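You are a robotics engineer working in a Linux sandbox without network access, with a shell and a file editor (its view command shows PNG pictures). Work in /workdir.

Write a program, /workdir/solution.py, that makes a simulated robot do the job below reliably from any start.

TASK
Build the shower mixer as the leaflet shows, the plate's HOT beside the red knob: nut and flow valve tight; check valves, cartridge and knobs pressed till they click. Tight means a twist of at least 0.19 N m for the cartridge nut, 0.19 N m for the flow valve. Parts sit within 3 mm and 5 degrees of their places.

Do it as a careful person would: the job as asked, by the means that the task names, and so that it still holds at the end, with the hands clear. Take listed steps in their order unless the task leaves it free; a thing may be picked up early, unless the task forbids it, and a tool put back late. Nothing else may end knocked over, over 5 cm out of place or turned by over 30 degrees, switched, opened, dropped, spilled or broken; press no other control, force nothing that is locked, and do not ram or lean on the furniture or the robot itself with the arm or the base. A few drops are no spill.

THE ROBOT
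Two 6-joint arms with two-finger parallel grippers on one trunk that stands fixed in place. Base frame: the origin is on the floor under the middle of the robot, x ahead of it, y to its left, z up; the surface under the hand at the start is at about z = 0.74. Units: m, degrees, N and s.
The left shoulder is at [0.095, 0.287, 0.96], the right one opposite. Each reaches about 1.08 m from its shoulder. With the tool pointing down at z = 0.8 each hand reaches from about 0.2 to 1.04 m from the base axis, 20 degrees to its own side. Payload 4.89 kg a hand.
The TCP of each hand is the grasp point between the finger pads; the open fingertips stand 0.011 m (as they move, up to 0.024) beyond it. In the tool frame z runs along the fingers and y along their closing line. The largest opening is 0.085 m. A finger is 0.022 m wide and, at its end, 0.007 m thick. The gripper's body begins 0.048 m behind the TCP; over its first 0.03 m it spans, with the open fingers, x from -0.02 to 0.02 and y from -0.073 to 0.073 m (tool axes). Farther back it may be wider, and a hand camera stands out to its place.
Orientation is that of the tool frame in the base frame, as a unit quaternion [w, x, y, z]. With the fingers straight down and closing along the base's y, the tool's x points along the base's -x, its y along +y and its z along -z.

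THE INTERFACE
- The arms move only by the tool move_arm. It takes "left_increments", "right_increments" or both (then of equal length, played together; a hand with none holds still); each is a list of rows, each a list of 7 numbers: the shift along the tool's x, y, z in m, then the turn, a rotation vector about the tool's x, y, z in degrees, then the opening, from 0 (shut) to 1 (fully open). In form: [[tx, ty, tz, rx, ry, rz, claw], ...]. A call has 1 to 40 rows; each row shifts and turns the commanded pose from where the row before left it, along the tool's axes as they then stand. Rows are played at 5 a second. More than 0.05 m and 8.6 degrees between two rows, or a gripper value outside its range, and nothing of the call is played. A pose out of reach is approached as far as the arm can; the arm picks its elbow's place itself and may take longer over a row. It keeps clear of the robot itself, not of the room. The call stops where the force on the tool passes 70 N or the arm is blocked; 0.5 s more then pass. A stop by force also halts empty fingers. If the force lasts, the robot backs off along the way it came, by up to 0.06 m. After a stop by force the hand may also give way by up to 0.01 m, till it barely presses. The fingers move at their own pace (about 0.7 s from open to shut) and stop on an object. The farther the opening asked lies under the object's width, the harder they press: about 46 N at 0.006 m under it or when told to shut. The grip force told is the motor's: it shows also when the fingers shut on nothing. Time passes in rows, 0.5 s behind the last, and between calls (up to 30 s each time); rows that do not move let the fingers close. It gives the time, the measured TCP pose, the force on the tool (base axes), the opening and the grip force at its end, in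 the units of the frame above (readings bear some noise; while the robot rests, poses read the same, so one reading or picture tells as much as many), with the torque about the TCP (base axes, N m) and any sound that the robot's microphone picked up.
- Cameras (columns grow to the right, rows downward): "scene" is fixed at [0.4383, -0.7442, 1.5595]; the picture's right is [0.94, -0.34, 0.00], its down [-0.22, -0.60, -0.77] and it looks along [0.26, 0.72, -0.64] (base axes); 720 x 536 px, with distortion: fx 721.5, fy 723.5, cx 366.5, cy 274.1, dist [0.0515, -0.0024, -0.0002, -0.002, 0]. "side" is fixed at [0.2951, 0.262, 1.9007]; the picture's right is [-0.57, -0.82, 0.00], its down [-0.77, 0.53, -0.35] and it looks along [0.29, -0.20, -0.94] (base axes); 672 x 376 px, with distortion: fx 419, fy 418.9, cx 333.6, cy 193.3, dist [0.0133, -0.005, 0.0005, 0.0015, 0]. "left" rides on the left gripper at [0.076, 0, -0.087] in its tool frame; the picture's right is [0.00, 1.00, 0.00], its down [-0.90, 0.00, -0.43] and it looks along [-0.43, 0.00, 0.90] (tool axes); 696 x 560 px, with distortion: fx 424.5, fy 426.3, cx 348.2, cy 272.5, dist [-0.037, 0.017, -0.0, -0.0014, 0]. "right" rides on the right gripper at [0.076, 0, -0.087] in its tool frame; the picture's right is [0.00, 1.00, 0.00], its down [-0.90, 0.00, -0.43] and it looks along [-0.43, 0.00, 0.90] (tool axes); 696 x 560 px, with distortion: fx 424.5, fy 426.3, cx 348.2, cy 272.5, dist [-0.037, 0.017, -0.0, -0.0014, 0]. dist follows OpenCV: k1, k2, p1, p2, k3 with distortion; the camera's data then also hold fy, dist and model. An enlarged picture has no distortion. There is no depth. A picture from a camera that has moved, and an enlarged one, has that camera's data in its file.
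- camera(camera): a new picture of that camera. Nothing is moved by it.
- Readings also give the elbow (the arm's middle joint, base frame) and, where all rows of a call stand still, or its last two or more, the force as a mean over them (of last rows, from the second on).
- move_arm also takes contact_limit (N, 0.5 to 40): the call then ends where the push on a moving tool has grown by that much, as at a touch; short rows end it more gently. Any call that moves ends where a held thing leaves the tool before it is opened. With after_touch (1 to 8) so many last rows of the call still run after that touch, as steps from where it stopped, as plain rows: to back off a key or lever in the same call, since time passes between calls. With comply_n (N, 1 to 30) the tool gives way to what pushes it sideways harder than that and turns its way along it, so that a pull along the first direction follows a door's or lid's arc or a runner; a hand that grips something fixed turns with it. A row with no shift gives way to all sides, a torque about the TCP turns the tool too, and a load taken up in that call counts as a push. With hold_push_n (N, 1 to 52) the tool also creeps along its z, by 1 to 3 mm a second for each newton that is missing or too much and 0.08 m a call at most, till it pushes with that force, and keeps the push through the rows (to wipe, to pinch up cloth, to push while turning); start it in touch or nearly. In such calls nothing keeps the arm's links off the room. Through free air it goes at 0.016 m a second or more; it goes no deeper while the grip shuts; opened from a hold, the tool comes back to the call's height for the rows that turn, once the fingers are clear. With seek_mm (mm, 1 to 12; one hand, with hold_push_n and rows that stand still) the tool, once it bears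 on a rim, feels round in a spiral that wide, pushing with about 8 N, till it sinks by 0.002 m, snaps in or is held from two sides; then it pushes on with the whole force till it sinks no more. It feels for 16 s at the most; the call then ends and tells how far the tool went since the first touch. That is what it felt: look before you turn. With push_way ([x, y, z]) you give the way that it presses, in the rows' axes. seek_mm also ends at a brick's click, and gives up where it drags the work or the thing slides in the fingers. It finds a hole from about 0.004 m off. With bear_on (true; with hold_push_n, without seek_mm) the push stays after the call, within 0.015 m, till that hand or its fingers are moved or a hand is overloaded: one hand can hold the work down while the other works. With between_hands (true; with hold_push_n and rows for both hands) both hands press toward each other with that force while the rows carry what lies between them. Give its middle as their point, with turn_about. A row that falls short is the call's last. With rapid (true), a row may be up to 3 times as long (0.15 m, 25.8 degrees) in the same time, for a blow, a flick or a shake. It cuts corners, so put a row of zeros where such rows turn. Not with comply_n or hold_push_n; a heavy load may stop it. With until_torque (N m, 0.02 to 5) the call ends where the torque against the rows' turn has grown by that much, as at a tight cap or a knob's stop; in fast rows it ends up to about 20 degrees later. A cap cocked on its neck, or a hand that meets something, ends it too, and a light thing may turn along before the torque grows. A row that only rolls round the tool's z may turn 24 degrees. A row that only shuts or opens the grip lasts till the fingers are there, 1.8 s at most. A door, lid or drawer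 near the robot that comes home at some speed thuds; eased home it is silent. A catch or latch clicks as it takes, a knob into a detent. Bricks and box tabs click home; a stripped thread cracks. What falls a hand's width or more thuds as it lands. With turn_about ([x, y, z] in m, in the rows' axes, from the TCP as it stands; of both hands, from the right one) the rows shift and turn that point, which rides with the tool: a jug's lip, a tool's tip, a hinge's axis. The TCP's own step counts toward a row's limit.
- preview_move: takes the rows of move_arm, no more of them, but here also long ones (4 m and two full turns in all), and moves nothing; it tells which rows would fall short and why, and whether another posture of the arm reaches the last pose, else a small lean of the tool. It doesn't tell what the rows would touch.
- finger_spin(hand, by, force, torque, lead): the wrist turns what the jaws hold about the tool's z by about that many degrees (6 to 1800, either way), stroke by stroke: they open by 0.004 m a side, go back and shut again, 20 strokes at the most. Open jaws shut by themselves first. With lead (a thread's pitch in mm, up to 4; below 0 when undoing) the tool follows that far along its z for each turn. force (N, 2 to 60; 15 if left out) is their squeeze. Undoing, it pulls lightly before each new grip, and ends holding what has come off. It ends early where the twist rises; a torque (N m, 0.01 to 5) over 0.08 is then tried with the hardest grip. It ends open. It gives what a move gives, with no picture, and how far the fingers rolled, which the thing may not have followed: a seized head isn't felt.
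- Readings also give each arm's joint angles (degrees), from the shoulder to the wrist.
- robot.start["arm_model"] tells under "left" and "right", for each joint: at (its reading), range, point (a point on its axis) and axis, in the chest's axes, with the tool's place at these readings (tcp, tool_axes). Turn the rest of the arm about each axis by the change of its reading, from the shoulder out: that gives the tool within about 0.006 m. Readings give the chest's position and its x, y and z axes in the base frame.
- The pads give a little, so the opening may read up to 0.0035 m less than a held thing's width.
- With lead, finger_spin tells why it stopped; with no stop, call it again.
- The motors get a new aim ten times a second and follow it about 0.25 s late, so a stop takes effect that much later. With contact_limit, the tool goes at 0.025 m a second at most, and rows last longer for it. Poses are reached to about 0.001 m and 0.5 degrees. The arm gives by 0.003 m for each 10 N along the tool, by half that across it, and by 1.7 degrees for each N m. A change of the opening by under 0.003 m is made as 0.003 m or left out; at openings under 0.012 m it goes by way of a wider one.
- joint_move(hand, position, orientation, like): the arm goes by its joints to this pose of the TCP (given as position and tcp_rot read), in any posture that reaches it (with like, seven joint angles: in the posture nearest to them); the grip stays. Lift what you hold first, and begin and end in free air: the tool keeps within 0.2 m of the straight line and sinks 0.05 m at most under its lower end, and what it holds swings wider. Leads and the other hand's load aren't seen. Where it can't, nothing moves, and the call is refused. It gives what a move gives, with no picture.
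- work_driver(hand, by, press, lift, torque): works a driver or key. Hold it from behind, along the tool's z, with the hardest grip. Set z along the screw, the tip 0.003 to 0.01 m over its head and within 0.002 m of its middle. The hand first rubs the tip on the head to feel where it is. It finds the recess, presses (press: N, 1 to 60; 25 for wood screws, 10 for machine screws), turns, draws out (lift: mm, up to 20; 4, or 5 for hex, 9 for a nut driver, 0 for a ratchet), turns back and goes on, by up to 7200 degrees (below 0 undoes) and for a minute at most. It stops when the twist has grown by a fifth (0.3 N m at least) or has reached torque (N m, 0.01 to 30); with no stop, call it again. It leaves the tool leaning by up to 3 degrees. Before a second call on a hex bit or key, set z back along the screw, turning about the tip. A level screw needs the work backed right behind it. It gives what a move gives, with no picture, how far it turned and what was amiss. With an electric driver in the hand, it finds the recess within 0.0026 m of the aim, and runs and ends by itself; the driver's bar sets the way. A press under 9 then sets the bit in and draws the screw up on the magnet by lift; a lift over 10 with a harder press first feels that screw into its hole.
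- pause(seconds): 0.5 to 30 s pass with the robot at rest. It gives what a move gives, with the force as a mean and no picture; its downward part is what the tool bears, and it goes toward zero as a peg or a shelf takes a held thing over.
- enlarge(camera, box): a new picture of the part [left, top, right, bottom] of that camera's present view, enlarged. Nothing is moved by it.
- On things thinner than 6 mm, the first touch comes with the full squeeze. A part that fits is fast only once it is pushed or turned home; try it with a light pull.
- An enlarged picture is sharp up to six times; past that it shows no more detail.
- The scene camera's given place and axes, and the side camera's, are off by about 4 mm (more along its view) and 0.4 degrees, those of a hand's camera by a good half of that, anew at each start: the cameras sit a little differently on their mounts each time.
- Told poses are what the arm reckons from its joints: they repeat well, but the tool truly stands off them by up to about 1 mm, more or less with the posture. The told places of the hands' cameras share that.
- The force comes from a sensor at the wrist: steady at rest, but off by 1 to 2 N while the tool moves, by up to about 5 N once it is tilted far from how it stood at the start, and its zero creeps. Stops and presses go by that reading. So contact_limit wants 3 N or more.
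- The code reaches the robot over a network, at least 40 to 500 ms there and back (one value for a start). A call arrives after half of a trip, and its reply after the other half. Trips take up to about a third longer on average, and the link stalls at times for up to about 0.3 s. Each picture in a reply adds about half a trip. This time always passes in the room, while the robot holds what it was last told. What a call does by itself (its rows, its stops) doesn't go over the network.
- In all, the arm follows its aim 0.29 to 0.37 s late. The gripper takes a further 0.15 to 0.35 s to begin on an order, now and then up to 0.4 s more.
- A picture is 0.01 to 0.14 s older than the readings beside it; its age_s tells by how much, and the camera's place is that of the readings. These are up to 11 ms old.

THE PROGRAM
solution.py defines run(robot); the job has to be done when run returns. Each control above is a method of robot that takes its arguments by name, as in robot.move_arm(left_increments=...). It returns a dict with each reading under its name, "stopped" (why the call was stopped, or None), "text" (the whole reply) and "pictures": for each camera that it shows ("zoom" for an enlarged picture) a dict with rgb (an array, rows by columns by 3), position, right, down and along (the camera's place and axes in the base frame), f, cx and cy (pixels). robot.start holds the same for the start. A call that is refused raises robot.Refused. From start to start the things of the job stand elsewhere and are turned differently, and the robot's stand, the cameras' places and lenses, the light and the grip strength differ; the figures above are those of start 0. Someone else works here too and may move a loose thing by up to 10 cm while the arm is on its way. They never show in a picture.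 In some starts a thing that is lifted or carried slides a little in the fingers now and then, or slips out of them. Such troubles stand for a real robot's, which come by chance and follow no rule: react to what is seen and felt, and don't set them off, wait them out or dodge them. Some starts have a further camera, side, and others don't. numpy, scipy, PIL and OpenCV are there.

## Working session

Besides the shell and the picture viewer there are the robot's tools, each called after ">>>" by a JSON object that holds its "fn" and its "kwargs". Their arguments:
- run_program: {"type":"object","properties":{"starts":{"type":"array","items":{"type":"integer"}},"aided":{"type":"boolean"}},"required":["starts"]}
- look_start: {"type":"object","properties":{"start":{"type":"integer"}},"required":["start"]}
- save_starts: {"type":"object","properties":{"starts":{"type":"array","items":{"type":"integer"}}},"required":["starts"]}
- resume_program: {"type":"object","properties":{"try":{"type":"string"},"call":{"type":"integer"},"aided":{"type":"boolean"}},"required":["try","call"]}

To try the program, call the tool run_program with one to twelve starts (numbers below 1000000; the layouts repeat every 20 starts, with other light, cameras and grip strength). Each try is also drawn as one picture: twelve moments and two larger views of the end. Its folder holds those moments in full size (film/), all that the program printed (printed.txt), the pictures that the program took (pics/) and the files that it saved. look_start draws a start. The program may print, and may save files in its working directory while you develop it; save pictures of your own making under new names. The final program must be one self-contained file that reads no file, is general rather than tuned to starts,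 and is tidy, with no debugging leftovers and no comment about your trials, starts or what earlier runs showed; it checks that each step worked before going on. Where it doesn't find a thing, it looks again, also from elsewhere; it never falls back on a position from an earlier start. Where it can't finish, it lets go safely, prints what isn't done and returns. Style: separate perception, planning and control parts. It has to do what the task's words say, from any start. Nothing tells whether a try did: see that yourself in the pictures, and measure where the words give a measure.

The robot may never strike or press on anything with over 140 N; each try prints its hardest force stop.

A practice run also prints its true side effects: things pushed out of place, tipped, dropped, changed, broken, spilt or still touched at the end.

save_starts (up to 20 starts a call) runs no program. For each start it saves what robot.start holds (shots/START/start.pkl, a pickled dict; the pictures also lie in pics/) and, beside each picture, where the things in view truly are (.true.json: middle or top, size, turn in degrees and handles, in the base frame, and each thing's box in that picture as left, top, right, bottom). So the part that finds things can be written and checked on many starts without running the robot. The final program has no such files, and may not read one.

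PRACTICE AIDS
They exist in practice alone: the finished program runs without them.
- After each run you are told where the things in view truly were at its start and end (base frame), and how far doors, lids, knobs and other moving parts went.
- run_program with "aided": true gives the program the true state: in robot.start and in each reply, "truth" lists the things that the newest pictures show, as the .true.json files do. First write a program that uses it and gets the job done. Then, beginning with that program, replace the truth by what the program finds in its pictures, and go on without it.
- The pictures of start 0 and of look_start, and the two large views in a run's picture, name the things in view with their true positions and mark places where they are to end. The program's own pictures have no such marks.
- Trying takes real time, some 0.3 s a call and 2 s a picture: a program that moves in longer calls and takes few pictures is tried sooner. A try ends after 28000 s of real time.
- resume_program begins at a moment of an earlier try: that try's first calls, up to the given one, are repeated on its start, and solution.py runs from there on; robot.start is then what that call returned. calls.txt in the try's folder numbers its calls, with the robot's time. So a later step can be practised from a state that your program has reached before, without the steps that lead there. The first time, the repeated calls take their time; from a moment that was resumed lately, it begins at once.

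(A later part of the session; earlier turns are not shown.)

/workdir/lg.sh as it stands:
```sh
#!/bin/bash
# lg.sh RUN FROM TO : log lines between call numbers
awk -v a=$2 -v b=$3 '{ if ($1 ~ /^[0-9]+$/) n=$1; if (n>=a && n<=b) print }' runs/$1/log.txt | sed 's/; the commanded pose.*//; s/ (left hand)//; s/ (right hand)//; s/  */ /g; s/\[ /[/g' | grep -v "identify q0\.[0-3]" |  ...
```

>>> {"fn": "run_program", "kwargs": {"starts": [0,1,2,3,4,5,6,7,8,9,10,11], "aided": true}}

```text
start 0: the program ran to its end; ended at 1071 s after 383 calls; force stops 0; side effects: none; picture: runs/015_start0/film.png
truly, at the start (base frame, m): trim sleeve middle [0.782, 0.252, 0.769], turned -114.0 degrees; trim sleeve middle [0.657, 0.442, 0.769], turned -180.0 degrees; cover plate middle [0.829, -0.212, 0.747], turned -132.0 degrees; red check valve middle [0.591, 0.142, 0.747], turned -107.0 degrees; blue check valve middle [0.651, -0.146, 0.747], turned -56.0 degrees; thermostat cartridge middle [0.496, 0.061, 0.753], turned 178.0 degrees; cartridge nut middle [0.408, 0.338, 0.751], turned 2.0 degrees; flow valve middle [0.642, -0.044, 0.759], turned -140.0 degrees; temperature knob middle [0.762, 0.339, 0.757], turned 78.0 degrees; flow knob middle [0.767, -0.024, 0.757], turned 172.0 degrees
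truly, at the end (base frame, m): trim sleeve middle [0.689, 0.17, 0.809], turned -96.0 degrees; trim sleeve middle [0.702, 0.075, 0.809], turned 144.0 degrees; cover plate middle [0.696, 0.123, 0.821], turned -82.0 degrees; red check valve middle [0.712, 0.125, 0.792], turned -171.0 degrees; blue check valve middle [0.678, 0.12, 0.792], turned 79.0 degrees; thermostat cartridge middle [0.689, 0.17, 0.816], turned 43.0 degrees; cartridge nut middle [0.689, 0.17, 0.807], turned -40.0 degrees; flow valve middle [0.702, 0.075, 0.819], turned -80.0 degrees; temperature knob middle [0.689, 0.17, 0.853], turned 98.0 degrees; flow knob middle [0.702, 0.075, 0.853], turned 168.0 degrees
[87 231s] blue check valve: fitted
[141 336s] red check valve: fitted
[181 418s] cartridge: fitted
[208 570s] cartridge nut: fitted
[250 750s] flow valve: fitted
[272 800s] cartridge's sleeve: fitted
[295 856s] flow valve's sleeve: fitted
[320 921s] cover plate: fitted
[332 959s] red knob: the fingers closed to 0 mm instead of 44 mm
[357 1010s] red knob: fitted
[380 1058s] black knob: fitted

start 1: the program ran to its end; ended at 1101 s after 434 calls; force stops 0; side effects: none; picture: runs/015_start1/film.png
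truly, at the start (base frame, m): trim sleeve middle [0.69, -0.075, 0.769], turned -68.0 degrees; trim sleeve middle [0.548, -0.004, 0.769], turned 117.0 degrees; cover plate middle [0.961, -0.541, 0.747], turned 7.0 degrees; red check valve middle [0.796, 0.094, 0.747], turned 108.0 degrees; blue check valve middle [0.655, -0.219, 0.747], turned 120.0 degrees; thermostat cartridge middle [0.924, -0.244, 0.753], turned -72.0 degrees; cartridge nut middle [0.733, 0.096, 0.751], turned -135.0 degrees; flow valve middle [0.824, -0.366, 0.759], turned 97.0 degrees; temperature knob middle [0.903, -0.026, 0.757], turned 139.0 degrees; flow knob middle [0.622, -0.305, 0.757], turned -118.0 degrees
truly, at the end (base frame, m): trim sleeve middle [0.802, -0.207, 0.809], turned -87.0 degrees; trim sleeve middle [0.817, -0.112, 0.809], turned 104.0 degrees; cover plate middle [0.81, -0.159, 0.821], turned -99.0 degrees; red check valve middle [0.826, -0.162, 0.792], turned 158.0 degrees; blue check valve middle [0.793, -0.157, 0.792], turned -86.0 degrees; thermostat cartridge middle [0.817, -0.112, 0.816], turned -178.0 degrees; cartridge nut middle [0.817, -0.112, 0.807], turned -108.0 degrees; flow valve middle [0.802, -0.207, 0.819], turned 144.0 degrees; temperature knob middle [0.817, -0.112, 0.853], turned 126.0 degrees; flow knob middle [0.802, -0.207, 0.853], turned -143.0 degrees
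[87 204s] blue check valve: fitted
[125 274s] red check valve: fitted
[181 380s] cartridge: fitted
[238 591s] cartridge nut: fitted
[296 786s] flow valve: fitted
[318 835s] cartridge's sleeve: fitted
[340 881s] flow valve's sleeve: fitted
[363 932s] cover plate: fitted
[409 1046s] red knob: fitted
[431 1090s] black knob: fitted

start 2: the program ran to its end; ended at 1270 s after 407 calls; force stops 0; side effects: none; picture: runs/015_start2/film.png
truly, at the start (base frame, m): trim sleeve middle [0.568, 0.17, 0.769], turned 94.0 degrees; trim sleeve middle [0.574, 0.325, 0.769], turned 153.0 degrees; cover plate middle [0.951, -0.243, 0.747], turned 23.0 degrees; red check valve middle [0.642, 0.062, 0.747], turned 127.0 degrees; blue check valve middle [0.72, -0.231, 0.747], turned -37.0 degrees; thermostat cartridge middle [0.868, -0.034, 0.753], turned -105.0 degrees; cartridge nut middle [0.651, 0.256, 0.751], turned -90.0 degrees; flow valve middle [0.783, -0.101, 0.758], turned 58.0 degrees; temperature knob middle [0.779, 0.261, 0.757], turned 153.0 degrees; flow knob middle [0.644, -0.061, 0.757], turned -62.0 degrees
truly, at the end (base frame, m): trim sleeve middle [0.769, -0.016, 0.809], turned 81.0 degrees; trim sleeve middle [0.753, 0.079, 0.809], turned 101.0 degrees; cover plate middle [0.76, 0.032, 0.821], turned -81.0 degrees; red check valve middle [0.777, 0.034, 0.792], turned 170.0 degrees; thermostat cartridge middle [0.753, 0.079, 0.816], turned -69.0 degrees; cartridge nut middle [0.753, 0.079, 0.807], turned -168.0 degrees; flow valve middle [0.769, -0.016, 0.819], turned 102.0 degrees; temperature knob middle [0.753, 0.079, 0.853], turned 139.0 degrees; flow knob middle [0.769, -0.016, 0.853], turned -74.0 degrees
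[88 253s] blue check valve: fitted
[147 396s] red check valve: fitted
[194 520s] cartridge: fitted
[220 673s] cartridge nut: fitted
[283 920s] flow valve: fitted
[308 994s] cartridge's sleeve: fitted
[330 1053s] flow valve's sleeve: fitted
[356 1130s] cover plate: fitted
[382 1204s] red knob: fitted
[404 1255s] black knob: fitted

start 3: the program ran to its end; ended at 1210 s after 388 calls; force stops 0; side effects: none; picture: runs/015_start3/film.png
truly, at the start (base frame, m): trim sleeve middle [0.554, 0.167, 0.769], turned 95.0 degrees; trim sleeve middle [0.751, 0.246, 0.769], turned -142.0 degrees; cover plate middle [0.802, -0.368, 0.747], turned 59.0 degrees; red check valve middle [0.486, 0.042, 0.747], turned -134.0 degrees; blue check valve middle [0.5, -0.117, 0.747], turned -74.0 degrees; thermostat cartridge middle [0.776, 0.006, 0.753], turned 98.0 degrees; cartridge nut middle [0.539, 0.245, 0.751], turned 174.0 degrees; flow valve middle [0.717, -0.149, 0.759], turned -13.0 degrees; temperature knob middle [0.637, 0.225, 0.757], turned -3.0 degrees; flow knob middle [0.646, -0.26, 0.757], turned 121.0 degrees
truly, at the end (base frame, m): trim sleeve middle [0.647, -0.077, 0.809], turned 77.0 degrees; trim sleeve middle [0.645, 0.019, 0.809], turned -177.0 degrees; cover plate middle [0.646, -0.03, 0.821], turned -88.0 degrees; red check valve middle [0.663, -0.028, 0.792], turned -98.0 degrees; blue check valve middle [0.629, -0.029, 0.792], turned 105.0 degrees; thermostat cartridge middle [0.644, 0.019, 0.816], turned 46.0 degrees; cartridge nut middle [0.644, 0.019, 0.807], turned 165.0 degrees; flow valve middle [0.647, -0.077, 0.819], turned -26.0 degrees; temperature knob middle [0.644, 0.019, 0.853], turned -56.0 degrees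; flow knob middle [0.647, -0.077, 0.853], turned 128.0 degrees
[91 270s] blue check valve: fitted
[151 400s] red check valve: fitted
[194 499s] cartridge: fitted
[218 651s] cartridge nut: fitted
[261 850s] flow valve: fitted
[286 923s] cartridge's sleeve: fitted
[308 980s] flow valve's sleeve: fitted
[332 1049s] cover plate: fitted
[360 1129s] red knob: fitted
[385 1196s] black knob: fitted

start 4: the program ran to its end; ended at 1105 s after 378 calls; force stops 0; side effects: none; picture: runs/015_start4/film.png
truly, at the start (base frame, m): trim sleeve middle [0.956, 0.345, 0.769], turned 150.0 degrees; trim sleeve middle [0.649, 0.213, 0.769], turned 178.0 degrees; cover plate middle [0.897, -0.375, 0.747], turned -160.0 degrees; red check valve middle [0.631, 0.059, 0.747], turned 53.0 degrees; blue check valve middle [0.574, -0.149, 0.747], turned 16.0 degrees; thermostat cartridge middle [0.628, -0.081, 0.753], turned 109.0 degrees; cartridge nut middle [0.643, 0.312, 0.751], turned -43.0 degrees; flow valve middle [0.839, -0.177, 0.773], turned -94.0 degrees; temperature knob middle [0.923, 0.258, 0.757], turned 2.0 degrees; flow knob middle [0.718, -0.246, 0.757], turned -147.0 degrees
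truly, at the end (base frame, m): trim sleeve middle [0.777, -0.051, 0.809], turned 135.0 degrees; trim sleeve middle [0.779, 0.045, 0.809], turned -169.0 degrees; cover plate middle [0.778, -0.002, 0.821], turned -91.0 degrees; red check valve middle [0.795, -0.003, 0.792], turned -38.0 degrees; blue check valve middle [0.761, -0.002, 0.792], turned 27.0 degrees; thermostat cartridge middle [0.779, 0.046, 0.816], turned -115.0 degrees; cartridge nut middle [0.779, 0.046, 0.807], turned -137.0 degrees; flow valve middle [0.777, -0.05, 0.819], turned -149.0 degrees; temperature knob middle [0.779, 0.045, 0.853], turned 19.0 degrees; flow knob middle [0.777, -0.05, 0.853], turned -137.0 degrees
[87 224s] blue check valve: fitted
[125 304s] red check valve: fitted
[151 364s] cartridge: it slipped out of the fingers
[177 413s] cartridge: fitted
[206 578s] cartridge nut: fitted
[224 626s] flow valve: it slipped out of the fingers
[253 771s] flow valve: fitted
[278 839s] cartridge's sleeve: fitted
[301 896s] flow valve's sleeve: fitted
[326 964s] cover plate: fitted
[351 1030s] red knob: fitted
[375 1091s] black knob: fitted

start 5: the program ran to its end; ended at 1971 s after 810 calls; force stops 0; side effects: none; picture: runs/015_start5/film.png
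truly, at the start (base frame, m): trim sleeve middle [0.648, 0.47, 0.769], turned -112.0 degrees; trim sleeve middle [0.434, 0.162, 0.769], turned 66.0 degrees; cover plate middle [0.771, -0.292, 0.747], turned 106.0 degrees; red check valve middle [0.532, 0.182, 0.747], turned -57.0 degrees; blue check valve middle [0.573, -0.164, 0.747], turned 166.0 degrees; thermostat cartridge middle [0.744, 0.033, 0.753], turned 81.0 degrees; cartridge nut middle [0.536, 0.309, 0.751], turned -178.0 degrees; flow valve middle [0.716, -0.138, 0.759], turned -173.0 degrees; temperature knob middle [0.657, 0.253, 0.757], turned -180.0 degrees; flow knob middle [0.548, -0.252, 0.757], turned -98.0 degrees
truly, at the end (base frame, m): trim sleeve middle [0.631, 0.058, 0.809], turned -149.0 degrees; trim sleeve middle [0.631, -0.039, 0.809], turned 52.0 degrees; cover plate middle [0.524, 0.061, 0.796], turned -7.0 degrees; red check valve middle [0.648, 0.01, 0.792], turned 71.0 degrees; blue check valve middle [0.614, 0.01, 0.792], turned -160.0 degrees; thermostat cartridge middle [0.63, 0.058, 0.816], turned 80.0 degrees; cartridge nut middle [0.63, 0.058, 0.807], turned 117.0 degrees; flow valve middle [0.632, -0.038, 0.819], turned 93.0 degrees; temperature knob middle [0.657, 0.253, 0.757], turned -180.0 degrees; flow knob middle [0.548, -0.252, 0.757], turned -98.0 degrees
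[94 227s] blue check valve: fitted
[123 291s] red check valve: the fingers closed to 0 mm instead of 13 mm
[165 377s] red check valve: fitted
[232 495s] cartridge: fitted
[258 636s] cartridge nut: fitted
[302 810s] flow valve: fitted
[324 862s] cartridge's sleeve: fitted
[346 910s] flow valve's sleeve: fitted
[363 956s] cover plate: it will not go in as it is held
[364 959s] cover plate: it slipped out of the fingers
[373 971s] cover plate: it is not where it was
[384 986s] cover plate: it is not where it was
[401 1023s] cover plate: it is not where it was
[409 1034s] cover plate: it is not where it was
[481 1193s] cover plate: no grasp is free
[553 1364s] cover plate: no grasp is free
[625 1535s] cover plate: no grasp is free
[697 1705s] cover plate: no grasp is free
[787 1926s] cover plate: it is not where it was
[795 1938s] cover plate: it is not where it was
[806 1955s] cover plate: it is not where it was
[807 1957s] giving up, since the cover plate could not be fitted; not fitted: cover plate, red knob, black knob

start 6: the program ran to its end; ended at 1225 s after 435 calls; force stops 0; side effects: none; picture: runs/015_start6/film.png
truly, at the start (base frame, m): trim sleeve middle [0.621, 0.431, 0.769], turned 10.0 degrees; trim sleeve middle [0.49, 0.598, 0.769], turned -108.0 degrees; cover plate middle [0.897, -0.095, 0.747], turned -109.0 degrees; red check valve middle [0.61, 0.283, 0.747], turned -91.0 degrees; blue check valve middle [0.667, 0.01, 0.747], turned -109.0 degrees; thermostat cartridge middle [0.574, 0.065, 0.753], turned -21.0 degrees; cartridge nut middle [0.51, 0.428, 0.751], turned -57.0 degrees; flow valve middle [0.736, 0.065, 0.759], turned 86.0 degrees; temperature knob middle [0.705, 0.401, 0.757], turned 53.0 degrees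; flow knob middle [0.716, -0.104, 0.757], turned -102.0 degrees
truly, at the end (base frame, m): trim sleeve middle [0.741, 0.244, 0.809], turned 22.0 degrees; trim sleeve middle [0.759, 0.15, 0.809], turned -154.0 degrees; cover plate middle [0.75, 0.197, 0.821], turned -80.0 degrees; red check valve middle [0.766, 0.2, 0.792], turned -138.0 degrees; blue check valve middle [0.733, 0.194, 0.792], turned -43.0 degrees; thermostat cartridge middle [0.741, 0.244, 0.816], turned -169.0 degrees; cartridge nut middle [0.741, 0.244, 0.807], turned -103.0 degrees; flow valve middle [0.758, 0.15, 0.819], turned 102.0 degrees; temperature knob middle [0.741, 0.244, 0.853], turned 73.0 degrees; flow knob middle [0.758, 0.15, 0.853], turned -73.0 degrees
[101 268s] blue check valve: the fingers closed to 0 mm instead of 13 mm
[126 320s] blue check valve: fitted
[191 474s] red check valve: fitted
[230 556s] cartridge: fitted
[255 705s] cartridge nut: fitted
[314 918s] flow valve: fitted
[336 970s] cartridge's sleeve: fitted
[359 1030s] flow valve's sleeve: fitted
[385 1098s] cover plate: fitted
[410 1163s] red knob: fitted
[432 1213s] black knob: fitted

start 7: the program ran to its end; ended at 1172 s after 402 calls; force stops 0; side effects: none; picture: runs/015_start7/film.png
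truly, at the start (base frame, m): trim sleeve middle [0.909, 0.189, 0.769], turned 162.0 degrees; trim sleeve middle [0.655, 0.432, 0.769], turned -28.0 degrees; cover plate middle [0.975, -0.229, 0.747], turned 97.0 degrees; red check valve middle [0.663, 0.216, 0.747], turned 48.0 degrees; blue check valve middle [0.637, 0.07, 0.747], turned -33.0 degrees; thermostat cartridge middle [0.89, 0.039, 0.753], turned -125.0 degrees; cartridge nut middle [0.543, 0.19, 0.751], turned 135.0 degrees; flow valve middle [0.839, -0.077, 0.759], turned -121.0 degrees; temperature knob middle [0.825, 0.365, 0.757], turned 152.0 degrees; flow knob middle [0.827, -0.22, 0.757], turned -79.0 degrees
truly, at the end (base frame, m): trim sleeve middle [0.796, 0.137, 0.809], turned -177.0 degrees; trim sleeve middle [0.799, 0.042, 0.809], turned -27.0 degrees; cover plate middle [0.797, 0.089, 0.821], turned -88.0 degrees; red check valve middle [0.814, 0.09, 0.792], turned 60.0 degrees; thermostat cartridge middle [0.795, 0.137, 0.816], turned 12.0 degrees; cartridge nut middle [0.795, 0.137, 0.807], turned 116.0 degrees; flow valve middle [0.799, 0.041, 0.819], turned -85.0 degrees; temperature knob middle [0.795, 0.137, 0.853], turned 157.0 degrees; flow knob middle [0.799, 0.041, 0.853], turned -58.0 degrees
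[94 262s] blue check valve: fitted
[133 338s] red check valve: fitted
[194 495s] cartridge: fitted
[219 641s] cartridge nut: fitted
[260 814s] flow valve: fitted
[282 862s] cartridge's sleeve: fitted
[305 918s] flow valve's sleeve: fitted
[351 1044s] cover plate: fitted
[372 1091s] red knob: fitted
[399 1158s] black knob: fitted

start 8: the program ran to its end; ended at 1209 s after 423 calls; force stops 0; side effects: none; picture: runs/015_start8/film.png
truly, at the start (base frame, m): trim sleeve middle [0.843, 0.308, 0.769], turned 32.0 degrees; trim sleeve middle [0.525, 0.254, 0.769], turned -167.0 degrees; cover plate middle [0.63, -0.451, 0.747], turned -82.0 degrees; red check valve middle [0.59, -0.049, 0.747], turned -112.0 degrees; blue check valve middle [0.54, -0.027, 0.747], turned 178.0 degrees; thermostat cartridge middle [0.483, 0.171, 0.753], turned -23.0 degrees; cartridge nut middle [0.575, 0.111, 0.751], turned 122.0 degrees; flow valve middle [0.674, -0.158, 0.759], turned 52.0 degrees; temperature knob middle [0.834, 0.151, 0.757], turned -39.0 degrees; flow knob middle [0.537, -0.17, 0.757], turned -129.0 degrees
truly, at the end (base frame, m): trim sleeve middle [0.697, 0.022, 0.809], turned 49.0 degrees; trim sleeve middle [0.691, -0.074, 0.809], turned 180.0 degrees; cover plate middle [0.694, -0.025, 0.821], turned -94.0 degrees; red check valve middle [0.71, -0.027, 0.792], turned 81.0 degrees; blue check valve middle [0.676, -0.025, 0.792], turned 137.0 degrees; thermostat cartridge middle [0.696, 0.022, 0.816], turned 168.0 degrees; cartridge nut middle [0.696, 0.022, 0.807], turned 92.0 degrees; flow valve middle [0.69, -0.074, 0.819], turned 88.0 degrees; temperature knob middle [0.696, 0.022, 0.853], turned -20.0 degrees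; flow knob middle [0.69, -0.074, 0.853], turned -106.0 degrees
[112 285s] blue check valve: fitted
[167 401s] red check valve: fitted
[215 500s] cartridge: fitted
[241 649s] cartridge nut: fitted
[285 847s] flow valve: fitted
[297 886s] cartridge's sleeve: the fingers closed to 0 mm instead of 51 mm
[323 946s] cartridge's sleeve: fitted
[345 1002s] flow valve's sleeve: fitted
[371 1073s] cover plate: fitted
[398 1146s] red knob: fitted
[420 1194s] black knob: fitted

start 9: the program ran to its end; ended at 1097 s after 417 calls; force stops 0; side effects: none; picture: runs/015_start9/film.png
truly, at the start (base frame, m): trim sleeve middle [0.535, 0.332, 0.769], turned -66.0 degrees; trim sleeve middle [0.531, 0.145, 0.769], turned -86.0 degrees; cover plate middle [0.767, -0.344, 0.747], turned -173.0 degrees; red check valve middle [0.619, 0.033, 0.747], turned -115.0 degrees; blue check valve middle [0.633, -0.04, 0.747], turned 163.0 degrees; thermostat cartridge middle [0.74, 0.19, 0.753], turned -102.0 degrees; cartridge nut middle [0.594, 0.252, 0.751], turned -30.0 degrees; flow valve middle [0.804, -0.104, 0.759], turned -104.0 degrees; temperature knob middle [0.81, 0.261, 0.757], turned -176.0 degrees; flow knob middle [0.814, -0.213, 0.757], turned -84.0 degrees
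truly, at the end (base frame, m): trim sleeve middle [0.723, -0.003, 0.809], turned -93.0 degrees; trim sleeve middle [0.71, 0.093, 0.809], turned -97.0 degrees; cover plate middle [0.717, 0.045, 0.821], turned -82.0 degrees; red check valve middle [0.733, 0.047, 0.792], turned -141.0 degrees; blue check valve middle [0.699, 0.042, 0.792], turned 149.0 degrees; thermostat cartridge middle [0.71, 0.092, 0.816], turned 59.0 degrees; cartridge nut middle [0.709, 0.092, 0.807], turned 61.0 degrees; flow valve middle [0.723, -0.003, 0.819], turned -78.0 degrees; temperature knob middle [0.71, 0.092, 0.853], turned 178.0 degrees; flow knob middle [0.723, -0.003, 0.853], turned -60.0 degrees
[110 258s] blue check valve: fitted
[163 352s] red check valve: fitted
[221 470s] cartridge: fitted
[246 600s] cartridge nut: fitted
[292 788s] flow valve: fitted
[314 836s] cartridge's sleeve: fitted
[339 902s] flow valve's sleeve: fitted
[364 963s] cover plate: fitted
[388 1022s] red knob: fitted
[414 1084s] black knob: fitted

start 10: the program ran to its end; ended at 1499 s after 581 calls; force stops 0; side effects: none; picture: runs/015_start10/film.png
truly, at the start (base frame, m): trim sleeve middle [0.724, 0.203, 0.769], turned 26.0 degrees; trim sleeve middle [0.832, 0.38, 0.769], turned 54.0 degrees; cover plate middle [0.952, -0.238, 0.747], turned 115.0 degrees; red check valve middle [0.591, 0.098, 0.747], turned -71.0 degrees; blue check valve middle [0.62, -0.161, 0.747], turned 146.0 degrees; thermostat cartridge middle [0.856, 0.079, 0.753], turned 117.0 degrees; cartridge nut middle [0.683, 0.316, 0.751], turned 69.0 degrees; flow valve middle [0.775, -0.143, 0.759], turned 70.0 degrees; temperature knob middle [0.769, 0.284, 0.757], turned -103.0 degrees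; flow knob middle [0.758, -0.216, 0.757], turned -99.0 degrees
truly, at the end (base frame, m): trim sleeve middle [0.722, -0.01, 0.809], turned 15.0 degrees; trim sleeve middle [0.724, 0.086, 0.809], turned 25.0 degrees; cover plate middle [0.706, -0.105, 0.767], turned 174.0 degrees; red check valve middle [0.74, 0.037, 0.792], turned -34.0 degrees; blue check valve middle [0.706, 0.038, 0.792], turned -178.0 degrees; thermostat cartridge middle [0.723, 0.086, 0.816], turned -28.0 degrees; cartridge nut middle [0.723, 0.085, 0.807], turned 21.0 degrees; flow valve middle [0.722, -0.011, 0.819], turned 92.0 degrees; temperature knob middle [0.769, 0.284, 0.757], turned -103.0 degrees; flow knob middle [0.758, -0.216, 0.757], turned -99.0 degrees
[90 225s] blue check valve: fitted
[131 315s] red check valve: fitted
[169 391s] cartridge: fitted
[194 531s] cartridge nut: fitted
[256 746s] flow valve: fitted
[281 811s] cartridge's sleeve: fitted
[303 860s] flow valve's sleeve: fitted
[317 903s] cover plate: it slipped out of the fingers
[333 938s] cover plate: it will not go in as it is held
[334 941s] cover plate: it slipped out of the fingers
[343 956s] cover plate: it is not where it was
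[351 968s] cover plate: it is not where it was
[359 980s] cover plate: it is not where it was
[407 1097s] cover plate: it is not where it was
[418 1116s] cover plate: it is not where it was
[495 1300s] cover plate: it is not where it was
[503 1312s] cover plate: it is not where it was
[521 1354s] cover plate: it is not where it was
[569 1471s] cover plate: it is not where it was
[577 1485s] cover plate: it is not where it was
[578 1488s] giving up, since the cover plate could not be fitted; not fitted: cover plate, red knob, black knob

start 11: the program ran to its end; ended at 1077 s after 382 calls; force stops 0; side effects: none; picture: runs/015_start11/film.png
truly, at the start (base frame, m): trim sleeve middle [0.718, 0.251, 0.769], turned 41.0 degrees; trim sleeve middle [0.655, 0.395, 0.769], turned 20.0 degrees; cover plate middle [0.824, -0.321, 0.747], turned 92.0 degrees; red check valve middle [0.513, 0.033, 0.747], turned 8.0 degrees; blue check valve middle [0.711, -0.229, 0.747], turned 83.0 degrees; thermostat cartridge middle [0.593, 0.098, 0.753], turned -58.0 degrees; cartridge nut middle [0.574, 0.333, 0.751], turned -169.0 degrees; flow valve middle [0.628, -0.093, 0.759], turned 65.0 degrees; temperature knob middle [0.783, 0.158, 0.757], turned -78.0 degrees; flow knob middle [0.67, -0.31, 0.757], turned 4.0 degrees
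truly, at the end (base frame, m): trim sleeve middle [0.677, 0.085, 0.809], turned 44.0 degrees; trim sleeve middle [0.675, -0.012, 0.809], turned -22.0 degrees; cover plate middle [0.676, 0.037, 0.821], turned -91.0 degrees; red check valve middle [0.693, 0.036, 0.792], turned 68.0 degrees; blue check valve middle [0.659, 0.036, 0.792], turned 93.0 degrees; thermostat cartridge middle [0.677, 0.084, 0.816], turned 66.0 degrees; cartridge nut middle [0.677, 0.084, 0.807], turned 155.0 degrees; flow valve middle [0.675, -0.012, 0.819], turned 91.0 degrees; temperature knob middle [0.677, 0.084, 0.853], turned -71.0 degrees; flow knob middle [0.675, -0.012, 0.853], turned 40.0 degrees
[89 229s] blue check valve: fitted
[127 302s] red check valve: fitted
[182 407s] cartridge: fitted
[210 568s] cartridge nut: fitted
[255 757s] flow valve: fitted
[280 821s] cartridge's sleeve: fitted
[303 876s] flow valve's sleeve: fitted
[329 942s] cover plate: fitted
[355 1006s] red knob: fitted
[379 1065s] black knob: fitted
```

View /workdir/runs/015_start0/film.png

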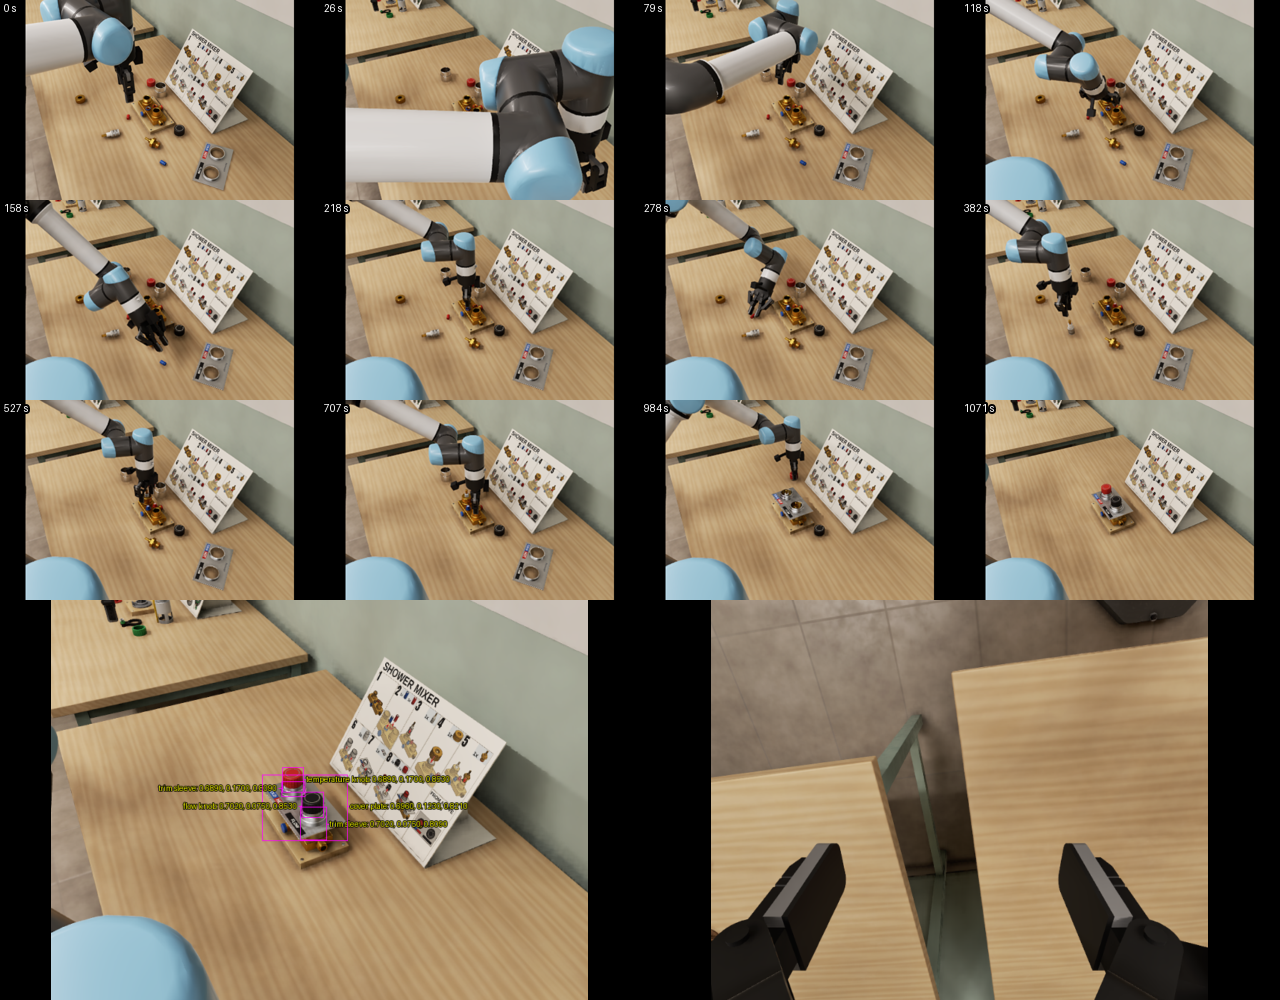

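```bash
cd /workdir; ./lg.sh 015_start5 350 366; echo; ./lg.sh 015_start10 306 336; tail -qn1 runs/015_*/log.txt
```

```text
350 925s r travel<approach<fit incr=2 p[399.6 -619.2 1099.9] y0 t0 F[0. 0.2 0.3] w85.0 
351 932s r travel<approach<fit incr=34 p[783.9 -337.3 846.5] y-73 t0 F[-0.6 0.4 0.4] w85.0 
 fit f0353_084_identify q0.66 [771.2 -291.8 740. ] y-164 t0.0 moved[-0.1 -0.6 0. ] 0.3deg truth cover plate d[0.2 0.2 -4. ] y106.0 t0
 plan cover plate at [771.2 -291.8 740. ] y-164 t0.0: right cost0.6 fits=True grip58.8 grasp [784.7 -337.9 763.7] y-74 t0 goal [631.8 9.9 814. ] y1 t0.0 cpu0.5
354 935s r wait<open<take incr=1 p[783.9 -337.5 846.6] y-73 t0 F[-0.7 0.6 0.4] w72.7 
355 936s r take<handle<fit incr=2 p[783.9 -337.6 846.6] y-74 t0 F[-0.5 0. 0.4] w72.7 
356 941s r feel<take<handle incr=22 limi=4.0 p[783.9 -338. 764.5] y-73 t0 F[-0.2 0.1 1.2] w72.7 
357 943s r wait<open<grasp incr=1 p[783.8 -338.1 764.6] y-73 t0 F[0.3 0.2 0.8] w58.7 
358 944s r wait<grasp<take incr=2 p[783.9 -338.1 764.6] y-73 t0 F[0.5 0.4 0.7] w58.7 
359 953s r travel<insert<handle incr=39 p[634.6 61.7 888.4] y91 t0 F[5.2 4.2 1.7] w58.3 
360 954s r travel<insert<handle incr=2 p[631.2 61.9 888.7] y92 t1 F[8.5 15.3 3.9] w58.3 
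361 955s r feel<insert<handle incr=3 limi=4.0 p[631.1 61.3 888.4] y91 t1 F[-0.2 -0.4 -0.9] w58.0 @ 3: touch
362 956s r feel<insert<handle incr=2 limi=4.0 p[631.9 61. 888.4] y92 t0 F[0.5 0.3 -0.7] w58.0 @ 2: touch
 fit f0363_085_fit_in_hand q0.27 [633.6 8.6 859.1] y100 t7.5 moved[-0.1 -3.4 -4.5] 7.8deg truth cover plate d[-31.5 -4. 3.1] y-47.0 t12
 fit f0363_086_fit_in_hand q0.30 [634.2 -0.7 861.3] y90 t9.2 moved[0.6 -12.6 -2.3] 9.5deg truth cover plate d[-30.8 -13.2 5.2] y-47.0 t12
>>> cover plate: it will not go in as it is held
364 959s r travel<put_down<put_aside incr=24 p[589. 147.6 886.6] y74 t0 F[0.1 0. 0.9] w24.5 @ 8: the held thing left the tool
>>> cover plate: it slipped out of the fingers
365 961s r wait<open<back_off incr=1 p[588.9 148.1 886.8] y74 t0 F[-0.3 0. 0.1] w32.8 
366 962s r back_off<fit<_saving_fit incr=5 p[588.8 147.9 946.5] y74 t0 F[-0.3 0.5 -0.2] w32.8 

306 875s l travel<park<use incr=11 p[400.6 619.4 1100.8] y0 t0 F[0.4 0.6 -0.2] w85.0 
307 876s r travel<approach<fit incr=2 p[400.4 -619.9 1099.3] y-0 t0 F[0.7 -0.5 -0.7] w85.0 
308 885s r travel<approach<fit incr=40 p[839.6 -268.2 889.9] y-54 t0 F[0. -0.5 -1.3] w85.0 
309 887s r travel<approach<fit incr=9 p[931.4 -194. 844.7] y-66 t0 F[0.2 -0.6 -0.8] w85.0 
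 fit f0311_065_identify q0.82 [951.2 -238.6 740. ] y-155 t0.0 moved[0.3 -0. 0. ] 0.3deg truth cover plate d[-0.8 -0.6 -4. ] y115.0 t0
 fit f0311_066_identify q0.57 [991.7 -325.6 740. ] y-155 t0.0 moved[-1.1 -1.1 0. ] 1.6deg truth cover plate d[39.7 -87.6 -4. ] y115.0 t0
 plan cover plate at [951.2 -238.6 740. ] y-155 t0.0: right cost1.6 fits=True grip58.8 grasp [931. -195. 763.7] y-65 t0 goal [722. 36.9 814. ] y-1 t0.0 cpu0.4
312 891s r wait<open<take incr=1 p[931.4 -193.8 844.9] y-66 t0 F[0.1 -0.6 -0.9] w73.3 
313 892s r take<handle<fit incr=2 p[931.2 -194.7 844.7] y-65 t0 F[0.1 -0.1 -1.3] w73.3 
314 897s r feel<take<handle incr=22 limi=4.0 p[931.7 -194.6 762.1] y-65 t0 F[0.4 0.1 -1. ] w73.3 
315 899s r wait<open<grasp incr=1 p[931.6 -194.6 762.2] y-65 t0 F[0.1 0. -0.6] w58.9 
316 900s r wait<grasp<take incr=2 p[931.6 -194.5 762.2] y-65 t0 F[0.2 -0.2 -1.1] w58.9 
317 903s r travel<insert<handle incr=33 p[864.3 -185.1 789.1] y-35 t0 F[0.1 0.1 -1.4] w0.0 @ 7: the held thing left the tool
>>> cover plate: it slipped out of the fingers
318 905s r back_off<fit<_saving_fit incr=5 p[864. -184.9 849.3] y-35 t0 F[0.4 0.2 -1.3] w0.0 
319 906s r travel<hunt<<genexpr> incr=2 p[864.1 -184.9 862.3] y-35 t0 F[0.8 -0.3 -1.4] w0.0 
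320 910s r travel<hunt<<genexpr> incr=11 p[770.8 -212.6 972.1] y16 t5 F[0.6 -0.1 -0.8] w85.0 
 plan cover plate at [930.3 -229.7 740. ] y-143 t0.0: right cost1.0 fits=True grip58.8 grasp [901.1 -191.6 763.7] y-53 t0 goal [722. 36.9 814. ] y-1 t0.0 cpu0.4
322 912s r travel<approach<fit incr=2 p[770.9 -212.5 971.8] y16 t5 F[0.7 0.2 -0.7] w85.0 
323 916s r travel<approach<fit incr=14 p[901.1 -191.6 849.7] y-52 t0 F[0.1 -0.2 -1.2] w85.0 
 fit f0325_068_identify q0.81 [930.6 -229.9 740. ] y-142 t0.0 moved[0.5 -0.6 0. ] 0.3deg truth cover plate d[-0.4 0.1 -4. ] y127.0 t0
 fit f0325_070_identify q0.54 [989.2 -305.9 740. ] y-142 t0.0 moved[0.6 -0. 0. ] 0.4deg truth cover plate d[58.2 -75.9 -4. ] y127.0 t0
 plan cover plate at [930.6 -229.9 740. ] y-142 t0.0: right cost1.0 fits=True grip58.8 grasp [901.2 -191.9 763.7] y-52 t0 goal [722. 36.9 814. ] y-1 t0.0 cpu0.4
326 919s r wait<open<take incr=1 p[901.1 -191.7 849.7] y-52 t0 F[0.2 -0.3 -0.8] w73.3 
327 920s r take<handle<fit incr=2 p[902.2 -192. 849.7] y-52 t0 F[0.3 0. -1.4] w73.3 
328 926s r feel<take<handle incr=23 limi=4.0 p[902. -192.4 763.9] y-52 t0 F[0.3 0.1 -1.2] w73.3 
329 928s r wait<open<grasp incr=1 p[902. -192.3 764.1] y-52 t0 F[-1.1 0. 1.6] w58.9 
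330 930s r wait<grasp<take incr=2 p[902. -192.3 763.9] y-52 t0 F[-1. -0.4 1.5] w58.9 
331 937s r travel<insert<handle incr=31 p[723.2 -12.5 885.2] y88 t1 F[5.2 -6. -0.9] w58.1 
332 938s r feel<insert<handle incr=2 limi=4.0 p[719.7 -8.2 883.6] y90 t1 F[0.6 -0.4 -2.2] w57.3 
 fit f0333_071_fit_in_hand q0.28 [719.2 33.9 859.1] y-82 t7.6 moved[0.2 -5.7 -1. ] 7.2deg truth cover plate d[-26.7 17.5 0.1] y-124.0 t11
 fit f0333_072_fit_in_hand q0.27 [718.7 38.5 854.1] y-74 t14.0 moved[-0.2 -1.3 -6. ] 13.7deg truth cover plate d[-27.2 21.8 -5. ] y-124.0 t11
>>> cover plate: it will not go in as it is held
334 941s r travel<put_down<put_aside incr=22 p[663.8 -12.8 886. ] y85 t0 F[0.8 0.4 -1.4] w12.1 @ 5: the held thing left the tool
>>> cover plate: it slipped out of the fingers
335 943s r wait<open<back_off incr=1 p[663.9 -12.6 886.9] y85 t0 F[0. 0.1 -1.3] w19.9 
336 945s r back_off<fit<_saving_fit incr=5 p[664. -12.4 947.1] y85 t0 F[0. -0.4 -1.6] w19.9 
end real 1500 cpu 76
end real 1498 cpu 82
end real 1806 cpu 111
end real 1453 cpu 74
end real 1613 cpu 78
end real 1629 cpu 77
end real 1551 cpu 76
end real 2567 cpu 146
end real 1638 cpu 79
end real 1504 cpu 74
end real 1641 cpu 82
end real 1396 cpu 74
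```

```bash
cd /workdir && for s in 0 1 2 3 4 6 7 8 9 11; do echo "-- $s"; awk '/=== cover plate/,/>>> cover plate: fitted/' runs/015_start$s/log.txt | grep -E "plan cover|fit_in_hand|seated|engage|fasten" | sed 's/; the commanded pose.*//; s/  */ /g; s/\[ /[/g; s/plan cover plate at//; s/goal.*//' | tail -n +2 | grep -v "rise<\|open<" | cut -c1-170; done
```

```text
-- 0
  [828.2 -212.4 740. ] y-42 t0.0: right cost0.4 fits=True grip58.8 grasp [796.4 -248.3 763.7] y-12 t0 
 fit f0310_070_fit_in_hand q0.85 [695.3 122.7 860.8] y8 t0.4 moved[0.1 -0.4 0.1] 0.3deg truth cover plate d[0.3 -0.3 -4.2] y-82.0 t0
313 910s r feel<engage<insert incr=24 limi=4.0 p[702.5 74.4 838.1] y38 t0 F[0.2 -0.7 1.4] w58.5 @ 24 (right hand): touch
314 912s r feel<engage<insert incr=3 limi=4.0 p[702.1 74.5 838. ] y37 t0 F[0.1 -0.1 0.9] w58.5 @ 3 (right hand): touch
315 914s r wait<push<fasten incr=6 n=6 p[702.5 74.4 837.9] y37 t0 F[0.6 0.1 4.8] w58.5 
316 916s r wait<push<fasten incr=4 n=2 p[702.5 74.4 838.3] y37 t0 F[0.6 0. -0.4] w58.5 
 fit f0320_073_seated q0.57 [696.1 122.3 814.3] y8 t0.7 moved[0.5 0.1 -0.1] 0.7deg truth cover plate d[0.1 -0.7 -3.7] y-82.0 t0
-- 1
  [961.1 -539.6 740. ] y98 t0.0: right cost1.1 fits=True grip58.8 grasp [913.5 -545.9 763.7] y53 t0 
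 fit f0353_081_fit_in_hand q0.75 [808.5 -158.5 861.7] y-9 t0.3 moved[-0.2 0. -0.3] 0.3deg truth cover plate d[-0.5 0.5 -4.3] y-99.0 t0
356 923s r feel<engage<insert incr=23 limi=4.0 p[816.5 -111. 837.3] y-54 t0 F[0.2 0.4 1.8] w57.9 @ 23 (right hand): touch
357 924s r feel<engage<insert incr=3 limi=4.0 p[816.4 -111. 837.2] y-54 t0 F[0.3 0.7 2.4] w57.9 @ 3 (right hand): touch
358 926s r wait<push<fasten incr=6 n=6 p[816.5 -110.8 837.2] y-54 t0 F[-0.4 0.4 8. ] w57.9 
359 928s r wait<push<fasten incr=4 n=2 p[816.5 -110.8 837.7] y-54 t0 F[0.4 1. 0. ] w57.9 
 fit f0363_084_seated q0.81 [808.9 -158.2 814.1] y-9 t0.2 moved[0.1 0.3 -0.7] 0.2deg truth cover plate d[-1.1 0.8 -3.9] y-99.0 t0
-- 2
  [950. -243.3 740. ] y113 t0.0: right cost1.2 fits=True grip58.8 grasp [905.9 -262.3 763.7] y68 t0 
 fit f0346_075_fit_in_hand q0.82 [759.4 31.6 859.4] y9 t2.6 moved[-0.1 0.1 -1.7] 2.6deg truth cover plate d[-0.5 -0.5 -3.6] y-81.0 t3
349 1118s r feel<engage<insert incr=24 limi=4.0 p[751.4 78.8 836.4] y-35 t3 F[-0.1 0.4 -0.9] w58.0 @ 24 (right hand): touch
350 1119s r feel<engage<insert incr=3 limi=4.0 p[751.5 78.7 836.4] y-36 t3 F[0. 0. 0.1] w58.0 @ 3 (right hand): touch
351 1122s r wait<push<fasten incr=6 n=6 p[751.5 78.7 836.3] y-36 t3 F[-1.7 -1. 5.8] w58.0 
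352 1124s r wait<push<fasten incr=4 n=2 p[751.5 78.7 836.3] y-36 t3 F[-0.1 0.3 -0.5] w58.0 
 fit f0356_078_seated q0.83 [759.5 31.3 813.9] y9 t0.3 moved[-0.7 -0.1 -0.3] 0.3deg truth cover plate d[-0.5 -0.6 -4.1] y-81.0 t0
-- 3
  [801. -368.1 740. ] y149 t0.0: right cost1.0 fits=True grip58.8 grasp [825.5 -326.8 763.7] y74 t0 
 fit f0323_074_fit_in_hand q0.75 [643.6 -29.7 861.1] y2 t0.2 moved[-0.4 -0.3 0.2] 0.3deg truth cover plate d[-0.4 0.3 -3.9] y-88.0 t0
326 1039s r feel<engage<insert incr=23 limi=4.0 p[647. -77.3 838. ] y-74 t0 F[-2.1 -0.4 2.2] w58.9 @ 23 (right hand): touch
327 1042s r wait<push<fasten incr=6 n=6 p[647. -77.3 838. ] y-74 t0 F[-2.3 -0.6 4.7] w58.9 
328 1044s r wait<push<fasten incr=4 n=2 p[646.9 -77.4 838.5] y-74 t0 F[-1.8 -1. 0. ] w58.9 
 fit f0332_077_seated q0.81 [645.1 -29.5 813.7] y2 t0.3 moved[0.1 -0.9 -0.6] 0.3deg truth cover plate d[-0.9 0.5 -4.3] y-88.0 t0
-- 4
  [896.9 -374.6 740. ] y-70 t0.0: right cost0.4 fits=True grip58.8 grasp [851.8 -391.1 763.7] y-25 t0 
 fit f0316_063_fit_in_hand q0.77 [779.1 -2. 861.1] y-1 t0.2 moved[0.2 0.1 0.5] 0.3deg truth cover plate d[0.1 -0. -3.9] y-91.0 t0
319 953s r feel<engage<insert incr=23 limi=4.0 p[776.7 -50.3 838. ] y44 t0 F[0. -0.2 0.4] w58.0 @ 23 (right hand): touch
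320 955s r feel<engage<insert incr=3 limi=4.0 p[776.6 -50.3 837.9] y44 t0 F[0. 0.4 -0.2] w58.0 @ 3 (right hand): touch
321 957s r wait<push<fasten incr=6 n=6 p[776.7 -50.2 837.8] y44 t1 F[-0.1 -0.3 3.8] w58.0 
322 959s r wait<push<fasten incr=4 n=2 p[776.6 -50.2 837.9] y44 t1 F[-0.3 -0.1 0.4] w58.0 
 fit f0326_066_seated q0.77 [778.3 -1.7 814.1] y-1 t0.2 moved[-0.1 0. 0.5] 0.2deg truth cover plate d[0.3 0.3 -3.9] y-91.0 t0
-- 6
  [895.8 -95.4 740. ] y-19 t0.0: right cost1.8 fits=True grip58.8 grasp [879.9 -140.7 763.7] y-4 t0 
 fit f0375_089_fit_in_hand q0.82 [748.6 196.5 861.3] y11 t0.2 moved[0. 0. 0.1] 0.3deg truth cover plate d[-0.4 -0.5 -3.7] y-80.0 t0
378 1087s r feel<engage<insert incr=24 limi=4.0 p[758. 149.7 840.3] y26 t0 F[0. -0.2 0.2] w58.8 @ 24 (right hand): touch
379 1088s r feel<engage<insert incr=3 limi=4.0 p[758. 149.7 840.3] y26 t0 F[0.2 0.2 0.4] w58.8 @ 3 (right hand): touch
380 1090s r wait<push<fasten incr=6 n=6 p[758. 149.9 840.2] y26 t0 F[-0.5 0.4 4.7] w58.8 
381 1092s r wait<push<fasten incr=4 n=2 p[758. 149.9 840.2] y26 t0 F[0.2 -0.2 0.3] w58.8 
 fit f0385_092_seated q0.78 [748.8 197.2 814.1] y10 t0.3 moved[-0.1 0.4 -0.1] 0.3deg truth cover plate d[-1.2 0.2 -3.9] y-80.0 t0
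-- 7
  [975.5 -228.8 740. ] y-173 t0.0: right cost8.4 fits=False grip58.8 grasp [982.9 -276.2 765.8] y7 t20 
 fit f0321_065_fit_in_hand q0.80 [619.8 -69.8 752.5] y-180 t0.4 moved[0.4 0.3 -0. ] 0.3deg truth cover plate d[0.8 0.2 -3.5] y90.0 t0
  [619.8 -70. 740. ] y-180 t0.0: left cost0.9 fits=True grip58.8 grasp [619.8 -118. 763.7] y-120 t0 
  [619.5 -69.8 740. ] y-180 t0.0: left cost0.9 fits=True grip58.8 grasp [619.7 -117.8 763.7] y-120 t0 
 fit f0341_067_fit_in_hand q0.76 [798. 89.9 860.2] y2 t0.2 moved[0.1 0.1 -0.1] 0.1deg truth cover plate d[0. -0.1 -3.8] y-88.0 t0
344 1034s l feel<engage<insert incr=24 limi=4.0 p[795.3 137.2 838.5] y62 t1 F[1.7 0.9 0.7] w58.3 @ 24 (left hand): touch
345 1036s l feel<engage<insert incr=3 limi=4.0 p[795.3 137.2 838.5] y62 t1 F[1.7 0.7 0.8] w58.3 @ 3 (left hand): touch
346 1038s l wait<push<fasten incr=6 n=6 p[795.4 137.2 838.5] y62 t1 F[0.7 1. 4.9] w58.3 
347 1040s l wait<push<fasten incr=4 n=2 p[795.2 137.2 838.9] y62 t1 F[1.3 1. -1. ] w58.3 
 fit f0351_070_seated q0.82 [797.1 89.1 813.8] y2 t0.1 moved[-0.5 -0.3 0.5] 0.1deg truth cover plate d[0.1 0.1 -4.2] y-88.0 t0
-- 8
  [629.8 -451. 740. ] y8 t0.0: right cost0.3 fits=True grip58.8 grasp [623.4 -403.4 763.7] y8 t0 
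 fit f0361_089_fit_in_hand q0.85 [693.5 -25.4 860.8] y-4 t0.1 moved[0.2 -0.1 -0.3] 0.2deg truth cover plate d[-0.5 -0.4 -4.2] y-94.0 t0
364 1062s r feel<engage<insert incr=24 limi=4.0 p[696.4 22.4 838.4] y-4 t0 F[-0.8 -0.6 0.8] w58.7 @ 24 (right hand): touch
365 1064s r feel<engage<insert incr=3 limi=4.0 p[696.4 22.5 838.4] y-4 t0 F[-0.9 -0.4 1.1] w58.7 @ 3 (right hand): touch
366 1066s r wait<push<fasten incr=6 n=6 p[696.5 22.5 838.4] y-4 t0 F[-0.9 -1. 3.4] w58.7 
367 1067s r wait<push<fasten incr=4 n=2 p[696.5 22.6 838.4] y-4 t0 F[-0.7 -0.2 0.8] w58.7 
 fit f0371_092_seated q0.83 [693.5 -25.5 813.9] y-4 t0.1 moved[-0.3 0.7 0.6] 0.1deg truth cover plate d[-0.5 -0.5 -4.1] y-94.0 t0
-- 9
  [766.5 -344.5 740. ] y-83 t0.0: right cost0.3 fits=True grip58.8 grasp [718.8 -350.3 763.7] y-38 t0 
 fit f0354_075_fit_in_hand q0.75 [715.9 44.5 861. ] y9 t0.1 moved[0. 0.1 -0. ] 0.1deg truth cover plate d[-0.1 -0.5 -4. ] y-82.0 t0
357 953s r feel<engage<insert incr=24 limi=4.0 p[723.9 -3.7 838.8] y53 t1 F[0.2 -0.3 -0.8] w58.0 @ 24 (right hand): touch
358 955s r feel<engage<insert incr=3 limi=4.0 p[723.1 -3.4 838.9] y53 t1 F[-0.3 -0.1 -0.6] w58.0 @ 3 (right hand): touch
359 957s r wait<push<fasten incr=6 n=6 p[723.5 -3.3 838.8] y53 t1 F[-0.3 -1.2 6.5] w58.0 
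360 958s r wait<push<fasten incr=4 n=2 p[723.5 -3.1 838.8] y53 t0 F[-0.6 -0.5 2.5] w58.0 
 fit f0364_078_seated q0.79 [716.9 44.5 814. ] y8 t0.3 moved[0.8 0.3 -0.7] 0.3deg truth cover plate d[-0.1 -0.5 -4. ] y-82.0 t0
-- 11
  [823.5 -320.7 740. ] y-178 t0.0: right cost0.7 fits=True grip58.8 grasp [824.8 -368.7 763.7] y-73 t0 
 fit f0319_067_fit_in_hand q0.78 [676.3 35.7 862.3] y-1 t0.3 moved[-0. 0.1 0.1] 0.3deg truth cover plate d[0.3 -0.3 -3.7] y-91.0 t0
322 932s r feel<engage<insert incr=23 limi=4.0 p[677.2 84.3 838.3] y103 t0 F[-0.6 -0.8 0.9] w58.7 @ 23 (right hand): touch
323 933s r feel<engage<insert incr=3 limi=4.0 p[676.9 83.9 838.1] y103 t0 F[-0.7 -1.1 0.5] w58.7 @ 3 (right hand): touch
324 935s r wait<push<fasten incr=6 n=6 p[677. 84.1 838.1] y103 t0 F[-1.3 -1.8 5.4] w58.7 
325 937s r wait<push<fasten incr=4 n=2 p[677. 84.1 838.1] y103 t0 F[-0.6 -1.3 0.3] w58.7 
 fit f0329_070_seated q0.71 [676. 36. 815.2] y-1 t0.8 moved[-0.1 -0.2 0.7] 0.8deg truth cover plate d[0. -0.9 -2.8] y-91.0 t0
```

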